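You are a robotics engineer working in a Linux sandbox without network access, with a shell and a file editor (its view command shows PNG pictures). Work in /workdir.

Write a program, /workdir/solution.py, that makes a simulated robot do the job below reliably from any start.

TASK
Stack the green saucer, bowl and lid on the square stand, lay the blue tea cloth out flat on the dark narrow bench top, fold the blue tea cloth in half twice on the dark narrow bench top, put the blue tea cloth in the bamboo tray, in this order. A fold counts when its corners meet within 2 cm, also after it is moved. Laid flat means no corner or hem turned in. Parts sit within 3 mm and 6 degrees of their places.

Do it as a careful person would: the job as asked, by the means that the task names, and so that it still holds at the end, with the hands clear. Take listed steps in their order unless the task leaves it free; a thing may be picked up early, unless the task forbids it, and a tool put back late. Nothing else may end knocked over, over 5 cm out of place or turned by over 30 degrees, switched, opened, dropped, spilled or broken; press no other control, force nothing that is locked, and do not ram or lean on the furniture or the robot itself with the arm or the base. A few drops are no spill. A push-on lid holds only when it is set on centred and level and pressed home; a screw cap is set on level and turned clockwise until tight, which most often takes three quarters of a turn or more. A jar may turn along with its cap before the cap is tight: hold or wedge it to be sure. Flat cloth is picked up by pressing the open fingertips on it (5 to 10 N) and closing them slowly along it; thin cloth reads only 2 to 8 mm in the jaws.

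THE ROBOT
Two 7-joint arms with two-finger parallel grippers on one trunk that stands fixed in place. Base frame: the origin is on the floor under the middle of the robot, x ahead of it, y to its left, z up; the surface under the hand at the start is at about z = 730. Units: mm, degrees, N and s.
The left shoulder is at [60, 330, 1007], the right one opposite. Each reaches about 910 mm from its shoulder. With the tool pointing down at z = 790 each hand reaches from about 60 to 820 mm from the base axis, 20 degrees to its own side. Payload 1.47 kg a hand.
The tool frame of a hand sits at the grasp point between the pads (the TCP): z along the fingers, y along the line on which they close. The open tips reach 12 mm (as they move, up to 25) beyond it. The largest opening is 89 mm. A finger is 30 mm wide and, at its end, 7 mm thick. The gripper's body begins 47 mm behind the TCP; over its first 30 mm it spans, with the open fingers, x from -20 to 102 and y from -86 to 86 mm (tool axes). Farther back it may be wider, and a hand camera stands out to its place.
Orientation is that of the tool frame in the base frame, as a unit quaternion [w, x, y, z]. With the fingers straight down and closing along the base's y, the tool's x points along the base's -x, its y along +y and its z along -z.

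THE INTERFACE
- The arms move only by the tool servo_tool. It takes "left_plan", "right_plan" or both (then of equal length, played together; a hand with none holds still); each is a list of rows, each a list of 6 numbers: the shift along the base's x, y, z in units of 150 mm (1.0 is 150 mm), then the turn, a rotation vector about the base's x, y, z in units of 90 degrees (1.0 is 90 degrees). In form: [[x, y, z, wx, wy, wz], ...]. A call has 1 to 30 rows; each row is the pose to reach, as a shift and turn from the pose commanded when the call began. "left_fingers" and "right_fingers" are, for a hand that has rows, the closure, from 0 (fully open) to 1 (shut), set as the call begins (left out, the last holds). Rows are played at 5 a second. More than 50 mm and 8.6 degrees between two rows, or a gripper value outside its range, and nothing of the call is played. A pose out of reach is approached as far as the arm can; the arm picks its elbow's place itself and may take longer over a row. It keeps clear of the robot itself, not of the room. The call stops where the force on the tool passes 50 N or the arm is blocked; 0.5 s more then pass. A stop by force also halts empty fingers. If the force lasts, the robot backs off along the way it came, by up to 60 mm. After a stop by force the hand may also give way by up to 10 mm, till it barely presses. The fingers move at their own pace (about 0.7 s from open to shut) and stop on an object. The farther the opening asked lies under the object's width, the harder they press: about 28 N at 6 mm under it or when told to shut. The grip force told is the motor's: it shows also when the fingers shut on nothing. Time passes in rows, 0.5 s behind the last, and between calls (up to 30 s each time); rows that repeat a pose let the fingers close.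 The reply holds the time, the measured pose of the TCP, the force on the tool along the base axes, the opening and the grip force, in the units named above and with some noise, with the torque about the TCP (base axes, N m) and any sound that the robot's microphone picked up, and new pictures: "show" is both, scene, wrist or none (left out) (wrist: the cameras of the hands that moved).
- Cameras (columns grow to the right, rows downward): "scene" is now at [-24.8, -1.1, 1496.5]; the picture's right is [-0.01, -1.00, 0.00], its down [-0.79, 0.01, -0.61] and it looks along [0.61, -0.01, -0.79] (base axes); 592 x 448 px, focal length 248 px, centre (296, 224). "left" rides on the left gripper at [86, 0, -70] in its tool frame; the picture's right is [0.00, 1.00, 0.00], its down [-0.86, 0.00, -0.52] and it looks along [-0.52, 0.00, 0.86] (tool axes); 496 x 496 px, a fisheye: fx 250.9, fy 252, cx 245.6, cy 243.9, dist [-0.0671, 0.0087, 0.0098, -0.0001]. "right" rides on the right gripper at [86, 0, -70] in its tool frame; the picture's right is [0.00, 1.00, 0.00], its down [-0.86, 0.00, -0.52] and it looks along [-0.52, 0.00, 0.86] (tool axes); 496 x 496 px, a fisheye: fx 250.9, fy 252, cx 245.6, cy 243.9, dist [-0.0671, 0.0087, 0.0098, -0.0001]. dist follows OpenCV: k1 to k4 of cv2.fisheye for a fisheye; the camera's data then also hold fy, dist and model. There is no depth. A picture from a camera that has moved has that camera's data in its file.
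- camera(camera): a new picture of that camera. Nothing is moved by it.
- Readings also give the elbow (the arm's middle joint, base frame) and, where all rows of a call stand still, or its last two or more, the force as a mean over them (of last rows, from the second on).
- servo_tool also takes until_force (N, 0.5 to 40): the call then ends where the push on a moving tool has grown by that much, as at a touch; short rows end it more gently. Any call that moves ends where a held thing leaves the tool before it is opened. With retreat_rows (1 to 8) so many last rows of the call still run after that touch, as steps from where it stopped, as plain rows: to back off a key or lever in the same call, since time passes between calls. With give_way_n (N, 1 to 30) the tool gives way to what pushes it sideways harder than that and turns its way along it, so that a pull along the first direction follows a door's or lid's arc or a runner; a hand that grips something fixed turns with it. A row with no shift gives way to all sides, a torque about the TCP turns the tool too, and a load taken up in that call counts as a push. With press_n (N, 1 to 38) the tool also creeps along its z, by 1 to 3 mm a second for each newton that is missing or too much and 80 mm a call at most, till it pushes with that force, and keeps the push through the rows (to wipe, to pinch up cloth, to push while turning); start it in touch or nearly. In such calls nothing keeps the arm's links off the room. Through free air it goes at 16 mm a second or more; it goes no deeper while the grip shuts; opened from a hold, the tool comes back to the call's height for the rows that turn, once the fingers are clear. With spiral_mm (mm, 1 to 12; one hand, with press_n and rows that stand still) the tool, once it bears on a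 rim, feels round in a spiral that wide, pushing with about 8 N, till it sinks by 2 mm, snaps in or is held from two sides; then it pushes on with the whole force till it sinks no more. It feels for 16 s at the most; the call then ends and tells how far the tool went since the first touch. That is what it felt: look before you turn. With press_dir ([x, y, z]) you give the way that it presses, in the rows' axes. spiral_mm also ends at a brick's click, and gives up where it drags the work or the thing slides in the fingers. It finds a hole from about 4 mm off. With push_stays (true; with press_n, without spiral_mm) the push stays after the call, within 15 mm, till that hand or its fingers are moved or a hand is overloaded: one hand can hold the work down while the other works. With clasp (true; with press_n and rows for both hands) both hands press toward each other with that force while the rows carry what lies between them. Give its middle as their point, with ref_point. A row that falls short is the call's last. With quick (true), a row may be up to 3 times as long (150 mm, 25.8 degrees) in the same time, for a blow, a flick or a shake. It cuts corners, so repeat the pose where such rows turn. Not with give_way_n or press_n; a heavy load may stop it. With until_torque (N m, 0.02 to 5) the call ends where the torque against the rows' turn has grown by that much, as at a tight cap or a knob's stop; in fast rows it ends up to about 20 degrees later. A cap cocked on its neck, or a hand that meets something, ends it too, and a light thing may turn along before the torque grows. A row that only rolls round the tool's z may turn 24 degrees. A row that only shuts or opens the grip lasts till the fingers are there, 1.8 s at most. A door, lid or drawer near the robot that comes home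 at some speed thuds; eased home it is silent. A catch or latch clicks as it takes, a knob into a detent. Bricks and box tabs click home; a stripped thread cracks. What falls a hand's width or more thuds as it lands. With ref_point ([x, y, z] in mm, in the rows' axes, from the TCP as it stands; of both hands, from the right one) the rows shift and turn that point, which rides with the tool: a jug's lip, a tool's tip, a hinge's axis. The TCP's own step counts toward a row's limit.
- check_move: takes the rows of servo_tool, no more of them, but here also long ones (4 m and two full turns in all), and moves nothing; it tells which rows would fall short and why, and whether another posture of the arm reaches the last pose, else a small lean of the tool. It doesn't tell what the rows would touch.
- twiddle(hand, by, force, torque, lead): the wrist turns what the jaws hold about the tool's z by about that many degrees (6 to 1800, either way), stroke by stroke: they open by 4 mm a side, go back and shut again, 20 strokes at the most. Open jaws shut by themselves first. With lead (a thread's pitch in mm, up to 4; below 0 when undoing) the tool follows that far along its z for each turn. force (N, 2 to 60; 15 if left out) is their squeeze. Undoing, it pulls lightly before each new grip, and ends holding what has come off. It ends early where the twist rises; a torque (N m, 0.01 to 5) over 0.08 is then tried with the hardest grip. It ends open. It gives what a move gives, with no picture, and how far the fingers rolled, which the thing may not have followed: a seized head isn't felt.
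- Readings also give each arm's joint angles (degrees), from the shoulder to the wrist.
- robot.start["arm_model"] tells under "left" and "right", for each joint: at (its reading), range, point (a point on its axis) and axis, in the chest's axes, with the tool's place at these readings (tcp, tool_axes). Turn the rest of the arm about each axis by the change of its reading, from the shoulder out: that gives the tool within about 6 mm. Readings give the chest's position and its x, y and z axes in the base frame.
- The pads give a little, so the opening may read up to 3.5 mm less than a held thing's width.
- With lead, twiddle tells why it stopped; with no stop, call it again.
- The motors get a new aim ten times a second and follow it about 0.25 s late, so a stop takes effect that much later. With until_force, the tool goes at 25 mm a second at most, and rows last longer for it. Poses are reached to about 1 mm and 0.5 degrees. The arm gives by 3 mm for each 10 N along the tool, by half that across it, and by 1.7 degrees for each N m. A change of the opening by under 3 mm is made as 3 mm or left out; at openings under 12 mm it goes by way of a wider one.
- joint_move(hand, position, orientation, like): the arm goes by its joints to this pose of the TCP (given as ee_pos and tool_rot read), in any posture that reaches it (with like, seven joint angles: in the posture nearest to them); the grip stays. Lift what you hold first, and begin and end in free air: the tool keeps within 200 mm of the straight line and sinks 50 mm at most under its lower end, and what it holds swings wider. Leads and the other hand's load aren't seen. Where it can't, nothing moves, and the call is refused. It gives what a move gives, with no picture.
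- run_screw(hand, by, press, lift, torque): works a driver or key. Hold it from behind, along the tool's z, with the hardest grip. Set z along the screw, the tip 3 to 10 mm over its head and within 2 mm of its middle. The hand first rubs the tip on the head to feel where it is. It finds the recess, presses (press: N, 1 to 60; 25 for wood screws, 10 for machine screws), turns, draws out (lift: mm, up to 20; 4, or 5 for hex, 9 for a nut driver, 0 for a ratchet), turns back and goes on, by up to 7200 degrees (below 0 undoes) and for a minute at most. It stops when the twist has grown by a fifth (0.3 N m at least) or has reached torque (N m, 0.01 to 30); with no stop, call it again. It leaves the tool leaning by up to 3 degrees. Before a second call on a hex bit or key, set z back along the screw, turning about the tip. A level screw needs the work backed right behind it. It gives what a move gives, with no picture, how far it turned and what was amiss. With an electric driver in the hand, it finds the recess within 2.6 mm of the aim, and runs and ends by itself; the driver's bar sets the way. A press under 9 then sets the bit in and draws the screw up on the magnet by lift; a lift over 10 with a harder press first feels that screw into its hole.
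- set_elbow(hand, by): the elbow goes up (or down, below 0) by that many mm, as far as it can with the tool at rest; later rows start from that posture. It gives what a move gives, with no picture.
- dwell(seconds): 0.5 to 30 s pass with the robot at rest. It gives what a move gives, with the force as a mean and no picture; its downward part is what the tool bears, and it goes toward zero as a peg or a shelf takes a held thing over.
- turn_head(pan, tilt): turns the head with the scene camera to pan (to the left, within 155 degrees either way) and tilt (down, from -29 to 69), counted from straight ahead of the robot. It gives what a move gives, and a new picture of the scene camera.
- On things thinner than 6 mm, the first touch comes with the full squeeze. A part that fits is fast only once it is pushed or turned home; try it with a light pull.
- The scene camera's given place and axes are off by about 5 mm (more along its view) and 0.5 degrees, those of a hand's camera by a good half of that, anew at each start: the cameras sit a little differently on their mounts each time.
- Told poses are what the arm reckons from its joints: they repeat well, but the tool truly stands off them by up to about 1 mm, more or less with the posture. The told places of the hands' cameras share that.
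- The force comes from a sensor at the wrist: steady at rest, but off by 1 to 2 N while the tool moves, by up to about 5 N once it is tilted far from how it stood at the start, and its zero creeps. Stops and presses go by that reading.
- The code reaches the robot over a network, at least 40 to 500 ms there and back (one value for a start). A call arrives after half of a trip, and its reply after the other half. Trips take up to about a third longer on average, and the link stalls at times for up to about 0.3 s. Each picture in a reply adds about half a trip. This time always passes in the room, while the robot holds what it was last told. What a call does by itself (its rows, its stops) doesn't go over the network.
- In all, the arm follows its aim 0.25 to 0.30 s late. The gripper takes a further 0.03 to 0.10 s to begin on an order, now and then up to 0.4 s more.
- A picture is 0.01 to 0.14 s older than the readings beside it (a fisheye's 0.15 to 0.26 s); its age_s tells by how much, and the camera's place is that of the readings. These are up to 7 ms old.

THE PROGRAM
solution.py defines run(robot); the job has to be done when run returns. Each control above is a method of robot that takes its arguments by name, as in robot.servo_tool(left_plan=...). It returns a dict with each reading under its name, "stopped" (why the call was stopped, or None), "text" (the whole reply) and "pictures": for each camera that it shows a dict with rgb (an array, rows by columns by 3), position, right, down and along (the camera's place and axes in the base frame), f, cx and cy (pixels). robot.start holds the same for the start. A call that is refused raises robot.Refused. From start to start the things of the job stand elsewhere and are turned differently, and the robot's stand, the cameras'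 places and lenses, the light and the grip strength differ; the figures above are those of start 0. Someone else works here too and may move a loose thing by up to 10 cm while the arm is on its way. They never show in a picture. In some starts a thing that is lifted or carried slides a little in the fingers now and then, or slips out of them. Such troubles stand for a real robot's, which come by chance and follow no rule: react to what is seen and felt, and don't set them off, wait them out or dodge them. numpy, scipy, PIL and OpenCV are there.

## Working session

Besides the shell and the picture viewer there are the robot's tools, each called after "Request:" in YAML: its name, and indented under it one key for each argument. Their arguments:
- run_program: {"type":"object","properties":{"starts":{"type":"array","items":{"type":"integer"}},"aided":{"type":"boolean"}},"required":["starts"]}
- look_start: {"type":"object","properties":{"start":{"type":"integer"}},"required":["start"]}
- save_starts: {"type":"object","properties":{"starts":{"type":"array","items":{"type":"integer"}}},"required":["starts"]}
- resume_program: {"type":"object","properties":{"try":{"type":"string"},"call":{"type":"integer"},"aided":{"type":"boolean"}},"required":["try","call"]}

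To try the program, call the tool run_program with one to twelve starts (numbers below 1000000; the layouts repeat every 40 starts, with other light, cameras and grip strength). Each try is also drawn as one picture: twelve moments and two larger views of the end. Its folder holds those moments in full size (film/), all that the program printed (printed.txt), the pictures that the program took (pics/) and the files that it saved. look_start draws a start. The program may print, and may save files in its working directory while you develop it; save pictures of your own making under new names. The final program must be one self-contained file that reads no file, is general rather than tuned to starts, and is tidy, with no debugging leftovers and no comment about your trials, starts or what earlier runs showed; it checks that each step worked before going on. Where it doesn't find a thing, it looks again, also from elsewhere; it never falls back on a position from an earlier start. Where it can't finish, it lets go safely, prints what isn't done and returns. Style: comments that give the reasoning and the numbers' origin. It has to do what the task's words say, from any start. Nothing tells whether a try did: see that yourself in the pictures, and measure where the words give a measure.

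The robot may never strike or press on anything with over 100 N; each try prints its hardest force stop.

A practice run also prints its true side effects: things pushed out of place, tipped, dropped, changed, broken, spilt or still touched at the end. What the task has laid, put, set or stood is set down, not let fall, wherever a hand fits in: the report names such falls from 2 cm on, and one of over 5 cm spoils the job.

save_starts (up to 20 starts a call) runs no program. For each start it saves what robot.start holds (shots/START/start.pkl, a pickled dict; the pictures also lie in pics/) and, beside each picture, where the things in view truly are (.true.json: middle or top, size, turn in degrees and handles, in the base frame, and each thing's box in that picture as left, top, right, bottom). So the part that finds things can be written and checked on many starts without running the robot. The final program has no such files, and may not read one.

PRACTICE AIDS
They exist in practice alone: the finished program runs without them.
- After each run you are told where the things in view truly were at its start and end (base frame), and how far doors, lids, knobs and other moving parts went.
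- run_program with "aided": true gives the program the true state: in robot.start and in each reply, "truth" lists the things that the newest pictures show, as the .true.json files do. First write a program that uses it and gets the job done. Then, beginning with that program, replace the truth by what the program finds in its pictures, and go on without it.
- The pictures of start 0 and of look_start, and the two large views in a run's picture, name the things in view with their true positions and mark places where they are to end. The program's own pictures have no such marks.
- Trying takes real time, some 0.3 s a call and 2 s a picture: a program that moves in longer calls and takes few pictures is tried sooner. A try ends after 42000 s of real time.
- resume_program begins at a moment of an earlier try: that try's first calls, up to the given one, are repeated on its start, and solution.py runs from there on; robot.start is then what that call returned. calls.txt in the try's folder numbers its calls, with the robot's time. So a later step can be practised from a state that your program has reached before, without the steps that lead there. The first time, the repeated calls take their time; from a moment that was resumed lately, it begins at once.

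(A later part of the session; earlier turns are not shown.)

View /workdir/v/a.png

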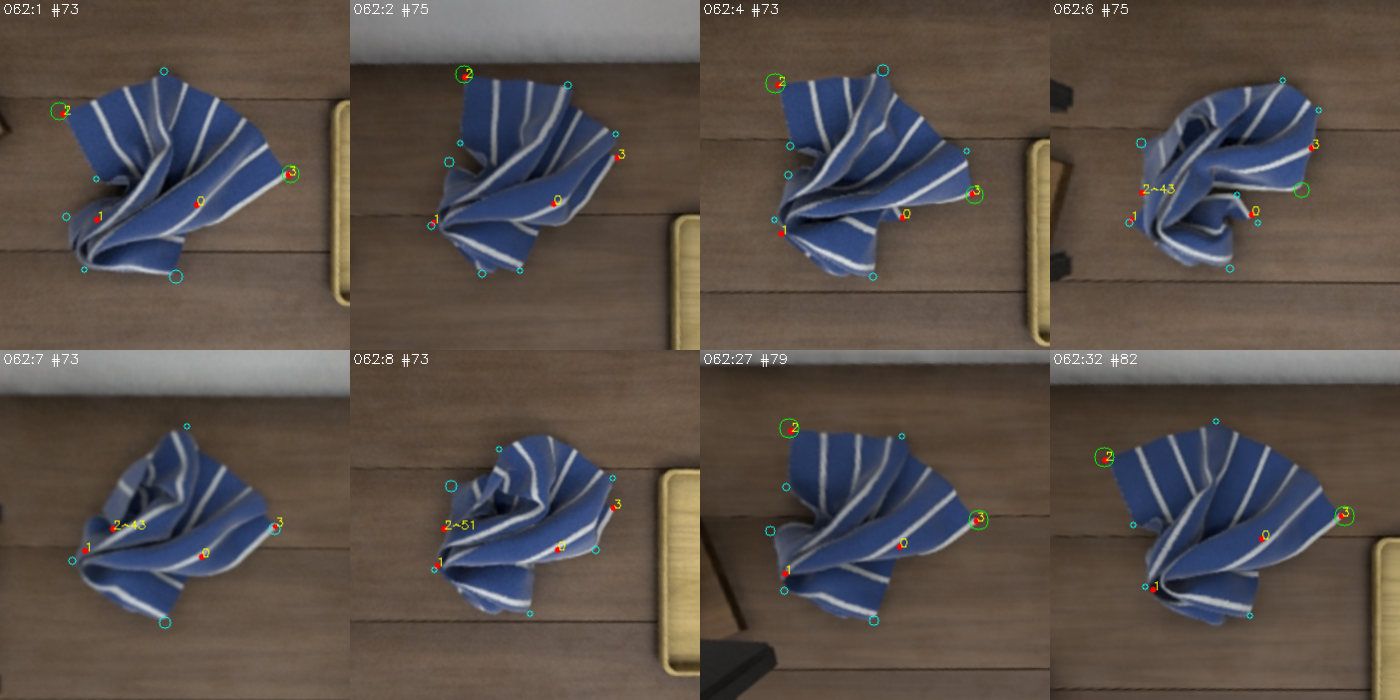

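```bash
cd /workdir && ls && wc -l src/*.py && cat mk.sh && cat src/a_core.py
```

```text
__pycache__
cv.py
dev
dl.sh
hv.py
kin.py
last.sh
lay.py
lp.py
mk.sh
mont.py
pics
pr.sh
pv.py
runs
shots
show.py
sm.py
sm.sh
solution.py
src
src_old1
start0
t10.py
t11.py
t12.py
t13.py
t14.py
t15.py
t16.py
t17.py
t2.py
t3.py
t4.py
t5.py
t6.py
t7.py
t8.py
t9.py
tab.py
tv.py
v
  218 src/a_core.py
  121 src/b_view.py
  140 src/c_find.py
  144 src/d_cloth.py
  143 src/e_bench.py
  245 src/f_stack.py
  148 src/g_hands.py
  246 src/h_spread.py
  186 src/i_fold.py
   69 src/j_job.py
   88 src/z_log.py
 1748 total
#!/bin/bash
# mk.sh NAME [run_dir call]
cat src/[a-y]_*.py src/z_log.py dev/$1.py > solution.py
if [ -n "$2" ]; then python3 - >> solution.py <<P
import pickle,json
s=pickle.load(open('runs/$2/states.pkl','rb'))[$3]; s['n']=$3
print('STATE='+json.dumps(s,default=float))
P
else echo "STATE=None" >> solution.py; fi
python3 -m py_compile solution.py
"""Stack a tea set, then spread, fold and put away a tea cloth.

Lengths are in mm, angles in degrees and forces in N, all in the base frame.
"""
from typing import NamedTuple

import cv2
import numpy as np
from scipy import ndimage
from scipy.optimize import minimize
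from scipy.spatial.transform import Rotation

HANDS = ("left", "right")
SIDE = {"left": 1, "right": -1}
SHOULDER = {"left": np.array([60.0, 330.0]), "right": np.array([60.0, -330.0])}
BENCH_Z = 730.0
BENCH_DEPTH = 447.0         # from the front edge to the wall behind
MAX_GAP = 89.0
TIP = 25.0                  # nearly shut fingertips end this far beyond the TCP
CAMERA = (86.0, 0.0, -70.0)  # in the tool frame
UPRIGHT_REACH = 700.0       # from the shoulder with the tool upright: 649 of arm + 76 of wrist, less a reserve
WRIST_HEIGHT = 272.0        # from the fingertips back to the wrist's bend


class Failed(Exception):
    """A step could not be done; the message says which and why."""


def unit(angle):
    """Level unit vector at this bearing."""
    return np.array([np.cos(np.radians(angle)), np.sin(np.radians(angle))])


def bearing(vector):
    return float(np.degrees(np.arctan2(vector[1], vector[0])))


def wrap(angle, period=360.0):
    return (angle + period / 2) % period - period / 2


def norm(vector):
    return np.linalg.norm(vector, axis=-1)


# ---------------------------------------------------------------- moving the arms

def pose(xy, z, yaw, lean=(0.0, 0.0)):
    """A hand's pose: the point between the fingertips, the yaw and the lean.

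    At yaw 0 the jaws close along y and the camera is on the robot's side. Yaw
    is not wrapped, so a move turns the way that the last joint allows. Lean is
    a level vector: where the fingers point, and by how many degrees.
    """
    return np.array([xy[0], xy[1], z, yaw, lean[0], lean[1]], float)


def raised(p, by):
    return p + [0, 0, by, 0, 0, 0]


def axes_of(p):
    """The tool's axes, as columns, at this pose."""
    turn = Rotation.from_rotvec([p[5], -p[4], 0], degrees=True) * Rotation.from_euler("z", p[3], degrees=True)
    return turn.as_matrix() @ np.diag([-1.0, 1.0, -1.0])


def tcp_of(p):
    return p[:3] - TIP * axes_of(p)[:, 2]


def yaw_range(hand, xy):
    """Yaws that the last joint allows: all but those that point the camera at the shoulder."""
    out = bearing(np.asarray(xy) - SHOULDER[hand])
    return (out + 12, out + 348) if hand == "left" else (out - 348, out - 12)


def least_lean(hand, xy, z):
    """The way out from the shoulder, and the least lean that way (below 0: inward) at which a point is reached."""
    out = np.asarray(xy) - SHOULDER[hand]
    # A raised wrist leaves less of the arm's 649 mm for the level reach.
    lost = 649 - np.sqrt(max(649 ** 2 - (z + WRIST_HEIGHT - 1007) ** 2, 0))
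    missing = norm(out) + lost - UPRIGHT_REACH
    return out / norm(out), np.degrees(np.arcsin(np.clip(missing / (WRIST_HEIGHT - 25 * np.sign(missing)), -1, 0.6)))


def lean_to_reach(hand, xy, z=BENCH_Z):
    out, least = least_lean(hand, xy, z)
    return out * max(least, 0)


def within_reach(hand, p):
    """The pose, leaned outward as much more as it takes to reach it."""
    out, least = least_lean(hand, p[:2], p[2])
    return pose(p, p[2], p[3], p[4:] + out * max(least - p[4:] @ out, 0))


def short_by(gap):
    """How much less far than TIP the fingertips reach at an opening: they swing out on an arc."""
    return 13 * (gap / MAX_GAP) ** 3


def balls(hand, p, gap):
    """Middles and radii of balls that enclose a hand and its forearm. The elbow stays above the shoulder."""
    own = np.array([(0, -gap / 2, 5, 25), (0, gap / 2, 5, 25), (0, -20 - gap / 3, -45, 35), (0, 20 + gap / 3, -45, 35),
                    (45, 0, -75, 40), (85, 0, -80, 38), (0, 0, -100, 50), (0, 0, -150, 50), (0, 0, -200, 50), (0, 0, -247, 50)])
    middles = tcp_of(p) + own[:, :3] @ axes_of(p).T
    forearm = np.linspace(middles[-1], (100, 270 * SIDE[hand], 1290), 8)[1:5]
    return np.vstack([middles, forearm]), np.append(own[:, 3], [60] * len(forearm))


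def apart(poses, gaps):
    """The distance between the two arms at these poses and openings."""
    (left, left_radii), (right, right_radii) = (balls(hand, poses[hand], gaps[hand]) for hand in HANDS)
    return (norm(left[:, None] - right) - left_radii[:, None] - right_radii).min()


class Arms:
    """Moves the hands through lists of poses and keeps the newest readings."""

    def __init__(self, robot):
        self.robot = robot
        self.readings = dict(robot.start)
        self.at = {}
        for hand in HANDS:
            # The last joint's sign tells at which end of its range the hand starts.
            wound = self.readings[hand + "_joint angles"][6] > 0
            self.at[hand] = pose((0, 0), 0, 360.0 * SIDE[hand] * wound)
            self.sync(hand)

    def gap(self, hand):
        return self.readings[hand + "_finger_gap"]

    def push(self, hand):
        """Upward force on the tool."""
        return self.readings[hand + "_contact_force"][2]

    def axes(self, hand):
        w, x, y, z = self.readings[hand + "_tool_rot"]
        return Rotation.from_quat([x, y, z, w]).as_matrix()

    def measured(self, hand):
        axes = self.axes(hand)
        level = axes[:2, 2]
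        lean = level / max(norm(level), 1e-9) * np.degrees(np.arccos(np.clip(-axes[2, 2], -1, 1)))
        upright = Rotation.from_rotvec([lean[1], -lean[0], 0], degrees=True).inv().as_matrix() @ axes
        yaw = self.at[hand][3] + wrap(bearing(-upright[:2, 0]) - self.at[hand][3])
        tip = np.array(self.readings[hand + "_ee_pos"]) + TIP * axes[:, 2]
        return pose(tip, tip[2], yaw, lean)

    def sync(self, hand):
        self.at[hand] = self.measured(hand)

    def _rows(self, ways, step):
        """Cut the ways into rows within the limits of 50 mm and 8.6 degrees, the hands in step."""
        rows = {hand: [] for hand in ways}
        last = {hand: self.at[hand] for hand in ways}
        for targets in zip(*ways.values()):
            count = 1
            for hand, target in zip(ways, targets):
                change = target - last[hand]
                turn = abs(change[3]) + norm(change[4:])
                count = max(count, np.ceil(norm(change[:3]) / step), np.ceil(turn / 8.2))
            for hand, target in zip(ways, targets):
                rows[hand] += list(np.linspace(last[hand], target, int(count) + 1)[1:])
                last[hand] = target
        return rows

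    def _plan(self, hand, rows):
        origin, axes = tcp_of(self.at[hand]), axes_of(self.at[hand])
        return [[*((tcp_of(p) - origin) / 150).tolist(),
                 *(Rotation.from_matrix(axes_of(p) @ axes.T).as_rotvec(degrees=True) / 90).tolist()] for p in rows]

    def _would_meet(self, rows):
        """Whether the rows bring the arms too near. The robot's own check lets a hand run into the other arm."""
        gaps = {hand: self.gap(hand) for hand in HANDS}
        least = min(15, apart(self.at, gaps) - 3)
        return any(apart({**self.at, **dict(zip(rows, poses))}, gaps) < least for poses in zip(*rows.values()))

    def move(self, ways, step=40.0, gap=None, hold=0, **options):
        """Play {hand: [poses]} at `step` mm a row. Returns why it ended early, or None."""
        rows = self._rows(ways, step)
        if self._would_meet(rows):
            return "the arms would meet"
        rows = {hand: r + r[-1:] * hold for hand, r in rows.items()}
        while any(rows.values()):
            # A rotation vector can't tell a turn of over half a circle, so long turns take more calls.
            count = min(sum(abs(p[3] - self.at[hand][3]) < 150 for p in r[:30]) for hand, r in rows.items())
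            call = dict(options)
            for hand in rows:
                call[hand + "_plan"] = self._plan(hand, rows[hand][:count])
                if gap is not None:
                    call[hand + "_fingers"] = float(np.clip(1 - gap / MAX_GAP, 0, 1))
            reply = self.robot.servo_tool(**call)
            self.readings.update(reply)
            gap = None
            trouble = reply["stopped"] or ("out of reach" if "out of reach" in reply["text"] else None)
            for hand in rows:
                self.at[hand], rows[hand] = rows[hand][count - 1], rows[hand][count:]
                if trouble or "press_n" in options:
                    self.sync(hand)
            if trouble:
                return trouble
        return None

    def go(self, hand, *poses, **options):
        return self.move({hand: list(poses)}, **options)

    def stay(self, hands, rows, **options):
        return self.move({hand: [self.at[hand]] for hand in hands}, hold=rows - 1, **options)

    def settle_posture(self, hand, target, like):
        """Go to a pose by the joints, so that all later moves begin from a known elbow and wrist."""
        x, y, z, w = Rotation.from_matrix(axes_of(target)).as_quat()
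        self.readings.update(self.robot.joint_move(
            hand=hand, position=tcp_of(target).tolist(), orientation=[w, x, y, z], like=like))
        self.at[hand] = target
        self.sync(hand)
```

```bash
cd /workdir && cat src/b_view.py src/d_cloth.py src/e_bench.py
```

```text
# ---------------------------------------------------------------- pictures

def tints(rgb):
    """Brightness, ln(R/G) and ln(B/G). Shade and exposure hardly change the two ratios."""
    r, g, b = np.moveaxis(np.log(cv2.GaussianBlur(rgb, (0, 0), 1.0) + 4), -1, 0)
    return (r + g + b) / 3, r - g, b - g


def at_height(xy, z):
    xy = np.asarray(xy, float)
    return np.concatenate([xy, np.broadcast_to(np.asarray(z, float)[..., None], xy.shape[:-1] + (1,))], -1)


def grid(centre, half, step):
    """Points in rows along x and columns along y."""
    ticks = np.arange(-round(half / step), round(half / step) + 1) * step
    return np.stack(np.meshgrid(centre[0] + ticks, centre[1] + ticks, indexing="ij"), -1)


class View:
    """One picture of a hand's camera, with the place it was taken from.

    `offset` is how far the camera sits off its told place, along its own axes.
    """

    def __init__(self, picture, offset=(0.0, 0.0, 0.0)):
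        self.picture = picture
        self.axes = np.array([picture["right"], picture["down"], picture["along"]], float)
        self.place = np.array(picture["position"], float) + np.asarray(offset) @ self.axes
        # The gripper's white body fills the foot of the picture and shows the colour cast.
        rgb = np.asarray(picture["rgb"], np.float32)
        white = np.median(rgb[440:470, 200:300].reshape(-1, 3), axis=0)
        self.rgb = rgb * (white.mean() / white)
        self.light, self.red, self.blue = tints(self.rgb)
        # Edges as complex numbers: twice the normal's direction, and a size that levels off toward 1.
        # Wood's grain is mostly in the brightness, so a change of hue counts for more.
        slopes = [np.dot([1j, 1], np.stack(np.gradient(c), 1)) for c in (self.light, 2.5 * self.red, 2.5 * self.blue)]
        size = np.sqrt(sum(np.abs(s) ** 2 for s in slopes)) + 1e-6
        self.edges = sum(s ** 2 for s in slopes) / (size * (size + 0.06))

    def project(self, points):
        """Pixels (column, row) of base-frame points, by OpenCV's fisheye model."""
        pic = self.picture
        ray = (np.asarray(points, float) - self.place) @ self.axes.T
        across = np.maximum(norm(ray[..., :2]), 1e-9)
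        angle = np.arctan2(across, ray[..., 2])
        bent = np.minimum(angle, 1.3)   # the polynomial means nothing outside the picture
        scale = angle * np.polyval([*pic["dist"][::-1], 1.0], bent ** 2) / across
        return np.stack([pic["cx"] + pic["f"] * ray[..., 0] * scale, pic["cy"] + pic["fy"] * ray[..., 1] * scale], -1)

    def sample(self, image, points):
        pixels = self.project(points)
        return ndimage.map_coordinates(image, [pixels[..., 1], pixels[..., 0]], order=1)

    def sees(self, points):
        """Whether points lie within the lens's circle and above row 280, where the fingers begin."""
        pixels = self.project(points)
        return (norm(pixels - 246) < 262) & (pixels.min(-1) > 1) & (pixels[..., 0] < 494) & (pixels[..., 1] < 280)

    def support(self, outline, places):
        """How well an outline runs along the picture's edges, from -1 to 1, at each of these places."""
        points, tangents = outline
        points = np.asarray(places, float)[..., None, :] + points
        pixels = self.project(points)
        along = (self.project(points + tangents) - pixels) @ [1, 1j]
        edges = ndimage.map_coordinates(self.edges, [pixels[..., 1], pixels[..., 0]], order=1)
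        return -np.real(edges * np.conj(along / np.abs(along)) ** 2).mean(-1)

    def fit(self, outline, near, within, depth=0.0):
        """The best place for an outline `within` so far of `near` (and `depth` in height), and its support."""
        step = max(norm(near - self.place) / 160, 1.1)    # a pixel and a half: finer than an edge is wide
        places = np.vstack([at_height(grid(near, within, step).reshape(-1, 2), near[2] + dz)
                            for dz in np.linspace(-depth, depth, 2 * int(depth / step) + 1)])
        best = places[np.argmax(self.support(outline, places))]
        free = np.eye(3)[:3 if depth else 2]
        shift, support = climb(lambda s: self.support(outline, best + s @ free), np.full(len(free), step))
        return best + shift @ free, support

    def fit_tilted(self, outline, near):
        """Like `fit`, for a thing that may be tilted about its outline's middle: place, degrees of tilt, support."""
        middle = outline[0].mean(axis=0)

        def turned(tilt):
            turn = Rotation.from_rotvec([*tilt, 0], degrees=True)
            return turn.apply(outline[0] - middle) + middle, turn.apply(outline[1])

        best = near, 0.0, -1.0
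        for tilt in [np.zeros(2), *(10 * unit(np.arange(0, 360, 60)).T)]:
            place = self.fit(turned(tilt), near, 10, depth=6)[0]
            change, support = climb(lambda c: self.support(turned(tilt + c[3:]), place + c[:3]), [1, 1, 1, 3, 3])
            if support > best[2] and abs(place[2] + change[2] - near[2]) < 12:
                best = place + change[:3], norm(tilt + change[3:]), support
            if support > 0.63:      # as good as a true fit gets
                break
        return best


def climb(score, steps):
    """The change of some parameters, from zero, that gives the nearest peak of a score; and that peak."""
    simplex = np.vstack([np.zeros(len(steps)), np.diag(steps)])
    found = minimize(lambda change: -score(change), simplex[0], method="Nelder-Mead",
                     options={"initial_simplex": simplex, "xatol": 0.03, "fatol": 1e-4})
    return found.x, -found.fun


def circle(radius, z):
    """An outline: its points and their tangents."""
    angles = np.arange(0, 360, 6)
    return at_height(radius * unit(angles).T, z), at_height(unit(angles + 90).T, 0)


def square(width, yaw, z):
    sides = np.repeat(yaw + np.arange(0, 360, 90), 30)
    along = np.tile(np.linspace(-0.42, 0.42, 30), 4)    # short of the corners, which may be rounded
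    return at_height(width * (unit(sides) / 2 + along * unit(sides + 90)).T, z), at_height(unit(sides + 90).T, 0)


def joined(*outlines):
    return tuple(np.concatenate(column) for column in zip(*outlines))


# ---------------------------------------------------------------- finding the cloth

FULL = 280.0            # the cloth's side when it is quite smooth
CLOTH = 270.0           # and with the crinkles that it has from lying in a heap
HALF = FULL / 2
FLAT = CLOTH + 8        # the outline in a picture takes in the cloth's thickness and some blur
PITCH = CLOTH / 8       # of the white stripes; the first runs along one edge, so the opposite edge is plain


def line_through(points):
    """A line as a point and a direction."""
    return points.mean(0), np.linalg.svd(points - points.mean(0), full_matrices=False)[2][0]


def crossing(a, b):
    return a[0] + a[1] * np.linalg.lstsq(np.column_stack([a[1], -b[1]]), b[0] - a[0], rcond=None)[0][0]


class Corner(NamedTuple):
    """A tip of the cloth's outline."""
    place: np.ndarray
    sides: np.ndarray   # directions of the two sides, away from the tip: onward round the outline, and back
    arc: float          # how far round the outline it lies
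    likeness: float     # to a real corner, from 0 to 1; a fold can make a tip too
    crossed: int        # the side on which the stripes end
    striped: bool       # whether a stripe runs along the other side


class Cloth:
    """The cloth's outline, anticlockwise at 1 mm steps, as one picture shows it at height z."""

    def __init__(self, view, outline, z, whole):
        self.view, self.outline, self.z, self.whole = view, outline, z, whole
        self.middle = (outline.min(0) + outline.max(0)) / 2
        self.corners, self.dent = self.four_sides()
        near_right, far_right, far_left, near_left = self.corners
        self.depths = norm(np.array([far_left - near_left, far_right - near_right]))
        self.widths = norm(np.array([near_left - near_right, far_left - far_right]))
        self.diagonals = norm(self.corners[:2] - self.corners[2:])
        self.yaw = bearing(far_left + far_right - near_left - near_right)

    def four_sides(self):
        """The four-sided figure that fits the outline, anticlockwise from its near right corner; and the
        farthest that it is from the outline, which a corner or a piece of hem turned in makes large."""
        centre, _, yaw = cv2.minAreaRect(self.outline.astype(np.float32))
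        axes = unit(wrap(yaw, 90) + np.array([0, 90])).T
        own = (self.outline - centre) @ axes.T
        own /= np.abs(own).max(0)
        lines = []
        for axis, way in ((0, -1), (1, -1), (0, 1), (1, 1)):
            run = self.outline[(way * own[:, axis] > np.abs(own[:, 1 - axis])) & (np.abs(own[:, 1 - axis]) < 0.8)]
            if len(run) < 20:
                return centre + 50 * unit(np.arange(225, 585, 90)).T, np.inf
            lines.append(line_through(run))
        corners = np.array([crossing(lines[i], lines[(i + 1) % 4]) for i in range(4)])
        border = np.linspace(corners, np.roll(corners, 1, 0), 30).reshape(-1, 1, 2)
        return corners, norm(border - self.outline).min(1).max()

    def measures(self, depth, width, within, dent):
        """Whether it is a rectangle of this size along x and y."""
        return (self.whole and self.dent < dent and np.ptp(self.diagonals) < 2.5 * within
                and np.abs([self.depths - depth, self.widths - width]).max() < within)

    def is_flat(self):
        return self.measures(FLAT, FLAT, within=8, dent=7.5)

    def is_halved(self):
        """Whether it is a neat strip, along y or along x. What overhangs the front edge is not in the outline."""
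        return (self.measures(HALF + 3, FULL + 1, within=9, dent=9)
                or self.measures(FULL - 16, HALF + 3, within=25, dent=9) and np.abs(self.widths - HALF - 3).max() < 9)

    def is_quartered(self):
        """Whether it is a neat packet. A layer that is out by 2 cm makes it at least 1 cm longer."""
        return self.measures(HALF + 4, HALF + 4, within=9, dent=10)

    def shows_in(self, view):
        """Whether another picture has the cloth where this one has it."""
        along = np.gradient(self.outline, axis=0)
        inward = along[:, ::-1] * [-1, 1]
        agree = []
        for way in (1, -1):
            points = at_height(self.outline + 12 * way * inward, self.z)
            points = points[view.sees(points)]
            agree += list((view.sample(view.red - view.blue, points) < 0.12) == (way > 0))
        return len(agree) < 40 or np.mean(agree) > 0.8

    def tips(self):
        """The outline's tips, each compared with the stripes of a real corner."""
        count = len(self.outline)
        onward, back = (np.roll(self.outline, shift, 0) - self.outline for shift in (-16, 16))
        angle = np.degrees(np.angle((back @ [1, 1j]) / (onward @ [1, 1j]))) % 360
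        sharpest = (angle == ndimage.minimum_filter1d(angle, 33, mode="wrap")) & (angle < 150)
        tips = []
        for i in np.flatnonzero(sharpest):
            lines = [line_through(self.outline[(i + way * np.arange(4, 28)) % count]) for way in (1, -1)]
            sides = np.array([side * np.sign(side @ (point - self.outline[i])) for point, side in lines])
            opening = np.degrees(np.arccos(np.clip(sides[0] @ sides[1], -1, 1)))
            if 35 < opening < 140:
                place = crossing(*lines)
                likeness, crossed, striped = max((self.likeness(place, sides, crossed, striped), crossed, striped)
                                                 for crossed in (0, 1) for striped in (False, True))
                squareness = np.exp(-((opening - 90) / 40) ** 2 - (norm(place - self.outline[i]) / 12) ** 2)
                tips.append(Corner(place, sides, i, max(likeness, 0) * squareness, crossed, striped))
        return tips

    def likeness(self, place, sides, crossed, striped):
        """Correlation of the pattern near a tip with one kind of corner, allowing for some crumpling."""
        u, v = np.meshgrid(np.arange(3.0, 48), np.arange(3.0, 26, 2))
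        best = -1.0
        for skew in np.arange(-0.3, 0.31, 0.15):
            points = place + (u + skew * v * u / PITCH)[..., None] * sides[crossed] + v[..., None] * sides[1 - crossed]
            # In green the bench is as dark as the blue, so only a stripe is bright.
            white = self.view.sample(self.view.rgb[..., 1], at_height(points, self.z))
            for second in np.arange(-6, 4.1, 2) + (PITCH + 2.5 if striped else PITCH - 2.5):
                pattern = np.exp(-((u - second) / 4) ** 2) + striped * np.exp(-((u - 2.5) / 4) ** 2)
                best = max(best, np.corrcoef(white.ravel(), pattern.ravel())[0, 1])
        return best


def find_cloth(view, wall, z=BENCH_Z + 1):
    """The largest blue patch with its white stripes, or None."""
    points, free = bench_points(view, wall, z, 1.0)
    warm, light = view.sample(view.red - view.blue, points), view.sample(view.light, points)
    blue = free & (warm < -0.12) & (view.sample(view.blue, points) > 0.1)
    brown = free & (warm > 0.18)
    if not (blue.any() and brown.any()):
        return None
    near_blue = ndimage.binary_dilation(blue, iterations=7)
    white = free & near_blue & (warm < 0.5 * np.median(warm[brown])) & (light > np.median(light[brown]) - 0.3)
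    mask = ndimage.binary_opening(ndimage.binary_closing(blue | white, iterations=2), iterations=2)
    contours = cv2.findContours(mask.astype(np.uint8), cv2.RETR_EXTERNAL, cv2.CHAIN_APPROX_NONE)[0]
    cells = max(contours, key=cv2.contourArea, default=np.zeros((1, 1, 2), np.int32))
    if cv2.contourArea(cells) < 3000:
        return None
    rim = points[cells[:, 0, 1], cells[:, 0, 0]]
    whole = all(view.sees(rim + [*(5 * unit(angle)), 0]).all() for angle in (0, 90, 180, 270))
    rim = ndimage.gaussian_filter1d(rim[:, :2], 1.5, axis=0, mode="wrap")
    if cv2.contourArea(rim.astype(np.float32), oriented=True) < 0:
        rim = rim[::-1]
    arc = np.cumsum(norm(rim - np.roll(rim, 1, 0)))
    steps = np.arange(arc[0], arc[-1])
    return Cloth(view, np.stack([np.interp(steps, arc, column) for column in rim.T], -1), z, whole)


# ---------------------------------------------------------------- working over the bench

class Bench:
    """The arms, their cameras, and what has been found on the bench so far."""

    TRAVEL_Z = 850.0        # fingertips clear the finished stack (810) and the heap of cloth

    def __init__(self, robot):
        self.robot = robot
        self.arms = Arms(robot)
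        self.offset = {hand: np.zeros(3) for hand in HANDS}
        self.wall = np.inf
        self.stand = self.tray = None
        self.parts = {}

    @property
    def edge(self):
        return self.wall - BENCH_DEPTH

    # ---- keeping clear

    def room(self, hand, p, gap=MAX_GAP, ignore=None):
        """The least margin in mm that a pose leaves to the wall, the tea set and the ends of the arm's ranges."""
        finger = gap / 2
        hull = np.array([(x, side * y, z) for side in (-1, 1) for x, y, z in (
            (-15, finger + 8, 20), (15, finger + 8, 20), (0, finger + 22, -20),       # fingers
            (-20, 86, -47), (-20, 0, -47), (40, 86, -47), (102, 86, -47), (102, 0, -47),   # body
            (115, 30, -90), (-50, 30, -130))])                                        # camera, wrist
        points = tcp_of(p) + hull @ axes_of(p).T
        margins = [self.wall - points[:, 0].max()]
        for part, place in self.parts.items():
            if part is not ignore:
                margins.append(np.maximum(norm(points[:, :2] - place[:2]) - part.radius,
                                          points[:, 2] - place[2] - part.height).min())
        low, high = yaw_range(hand, p[:2])
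        # Three mm for a degree: the joint's end may be neared, the furniture may not.
        margins.append(20 + 3 * min(p[3] - low, high - p[3]))
        return min(margins)

    def best_yaw(self, hand, poses_at, liked, **options):
        """The yaw nearest to `liked` of those at which all of poses_at(yaw) have room."""
        def worth(yaw):
            return min(25, *(self.room(hand, p, **options) for p in poses_at(yaw))) - abs(yaw - liked) / 100
        return max(SIDE[hand] * np.arange(-40.0, 400.0, 5.0), key=worth)

    def travel(self, hand, target, z=TRAVEL_Z, **options):
        """Go to a pose at height z or above; the hand turns only where it is well off the wall."""
        here = self.arms.at[hand]
        z = max(z, min(here[2], target[2]))
        ends = [raised(p, max(z - p[2], 0)) for p in (here, target)]
        if abs(target[3] - here[3]) > 10:
            back = [p - [max(p[0] - self.wall + 150, 0), 0, 0, 0, 0, 0] for p in ends]
            ends[1:1] = back
        way = [within_reach(hand, p) for p in ends] + [target]
        trouble = self.arms.go(hand, *way, hold=1, **options)
        if trouble == "out of reach":
            trouble = self.arms.go(hand, *way[-2:], hold=1)
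        return trouble

    def park(self, hand):
        self.travel(hand, pose((360, 360 * SIDE[hand]), 980, 90 * SIDE[hand]), gap=MAX_GAP)

    # ---- looking

    def picture(self, hand):
        return View(self.robot.camera(camera=hand)["pictures"][hand], self.offset[hand])

    def look(self, hand, xy, z, yaw=None, ahead=10):
        """A picture of a place from fingertip height z. The view is freest 10 degrees ahead of straight down."""
        past = CAMERA[0] - np.tan(np.radians(ahead)) * (z + TIP - CAMERA[2] - BENCH_Z)

        def poses_at(yaw):
            return [within_reach(hand, pose(np.asarray(xy[:2]) + unit(yaw) * past, z, yaw))]

        yaw = self.best_yaw(hand, poses_at, self.arms.at[hand][3] if yaw is None else yaw)
        self.travel(hand, poses_at(yaw)[0])
        return self.picture(hand)

    def search(self, hand, name, find, near=None):
        """Look for a thing where it was, and then from above all along the hand's side of the bench."""
        lookouts = [(min(self.wall - 240, 660), SIDE[hand] * y) for y in (280, 420, 140, 0, 560)]
        for xy in ([] if near is None else [near]) + lookouts:
            found = find(self.look(hand, xy, 940, 90 * SIDE[hand]))
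            if found is not None:
                return found
        raise Failed(f"the {name} was not found")

    def calibrate(self, hand, thing, outline_at, z):
        """Measure the camera's offset on a square thing, and return where that is.

        From opposite yaws a sideways offset shifts the thing opposite ways, and
        an offset in height changes its size.
        """
        views, seen = [], []
        first = self.arms.at[hand][3]
        for yaw in sorted((90 * SIDE[hand], 270 * SIDE[hand]), key=lambda yaw: abs(yaw - first)):
            views.append(self.look(hand, thing.place, z, yaw))
            place, support = views[-1].fit(outline_at(thing.yaw), thing.place, 10, depth=9)
            if support < 0.4:
                return None
            seen.append(place - thing.place)
        terms = np.vstack([np.hstack([np.eye(3)[:, :2], -view.axes.T]) for view in views])
        solution = np.linalg.lstsq(terms, np.concatenate(seen), rcond=None)[0]
        self.offset[hand] = self.offset[hand] + solution[2:]
        return Square(thing.place + [solution[0], solution[1], 0], thing.yaw)

    def measure(self, hand, name, find, outline_at, z):
        """Find a square thing and calibrate on it; start over if it is moved meanwhile."""
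        for _ in range(3):
            thing = self.calibrate(hand, self.search(hand, name, lambda view: find(view, self.wall)), outline_at, z)
            if thing is not None:
                return thing
        raise Failed(f"the {name} could not be measured")

    def survey(self):
        """Bring the arms into a known posture and find the bench, the tray, the stand and the parts."""
        self.arms.move({hand: [pose((350, 280 * SIDE[hand]), 1000, self.arms.at[hand][3])] for hand in HANDS})
        for hand in HANDS:
            # Elbow up and wrist unflipped: from here the whole bench is reached without a change of posture.
            self.arms.settle_posture(hand, pose((380, 330 * SIDE[hand]), 1000, 90 * SIDE[hand]),
                                     like=[20, -20, -20, 120, -10, 75, -90])
        wall = find_wall(self.picture("left")) or find_wall(self.picture("right")) \
            or find_wall(self.look("left", (420, 150), 960))
        if wall is None:
            raise Failed("the bench was not found")
        self.wall = wall
        self.tray = self.measure("right", "tray", find_tray, tray_outline, 900)
        self.wall = find_wall(self.picture("right")) or wall
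        self.park("right")
        self.stand = self.measure("left", "stand", find_stand, stand_outline, 850)
        view = self.look("left", (self.wall - 240, self.stand.place[1] + 110), 940, 90)
        for part in PARTS:
            place = find_part(view, self.wall, part, self.stand.place)
            self.parts[part] = self.search_part(part) if place is None else place

    def search_part(self, part):
        return self.search("left", part.name, lambda view: find_part(view, self.wall, part, self.stand.place),
                           self.parts.get(part))

    def locate_tray(self):
        self.tray = self.search("right", "tray", lambda view: find_tray(view, self.wall), self.tray.place)
```

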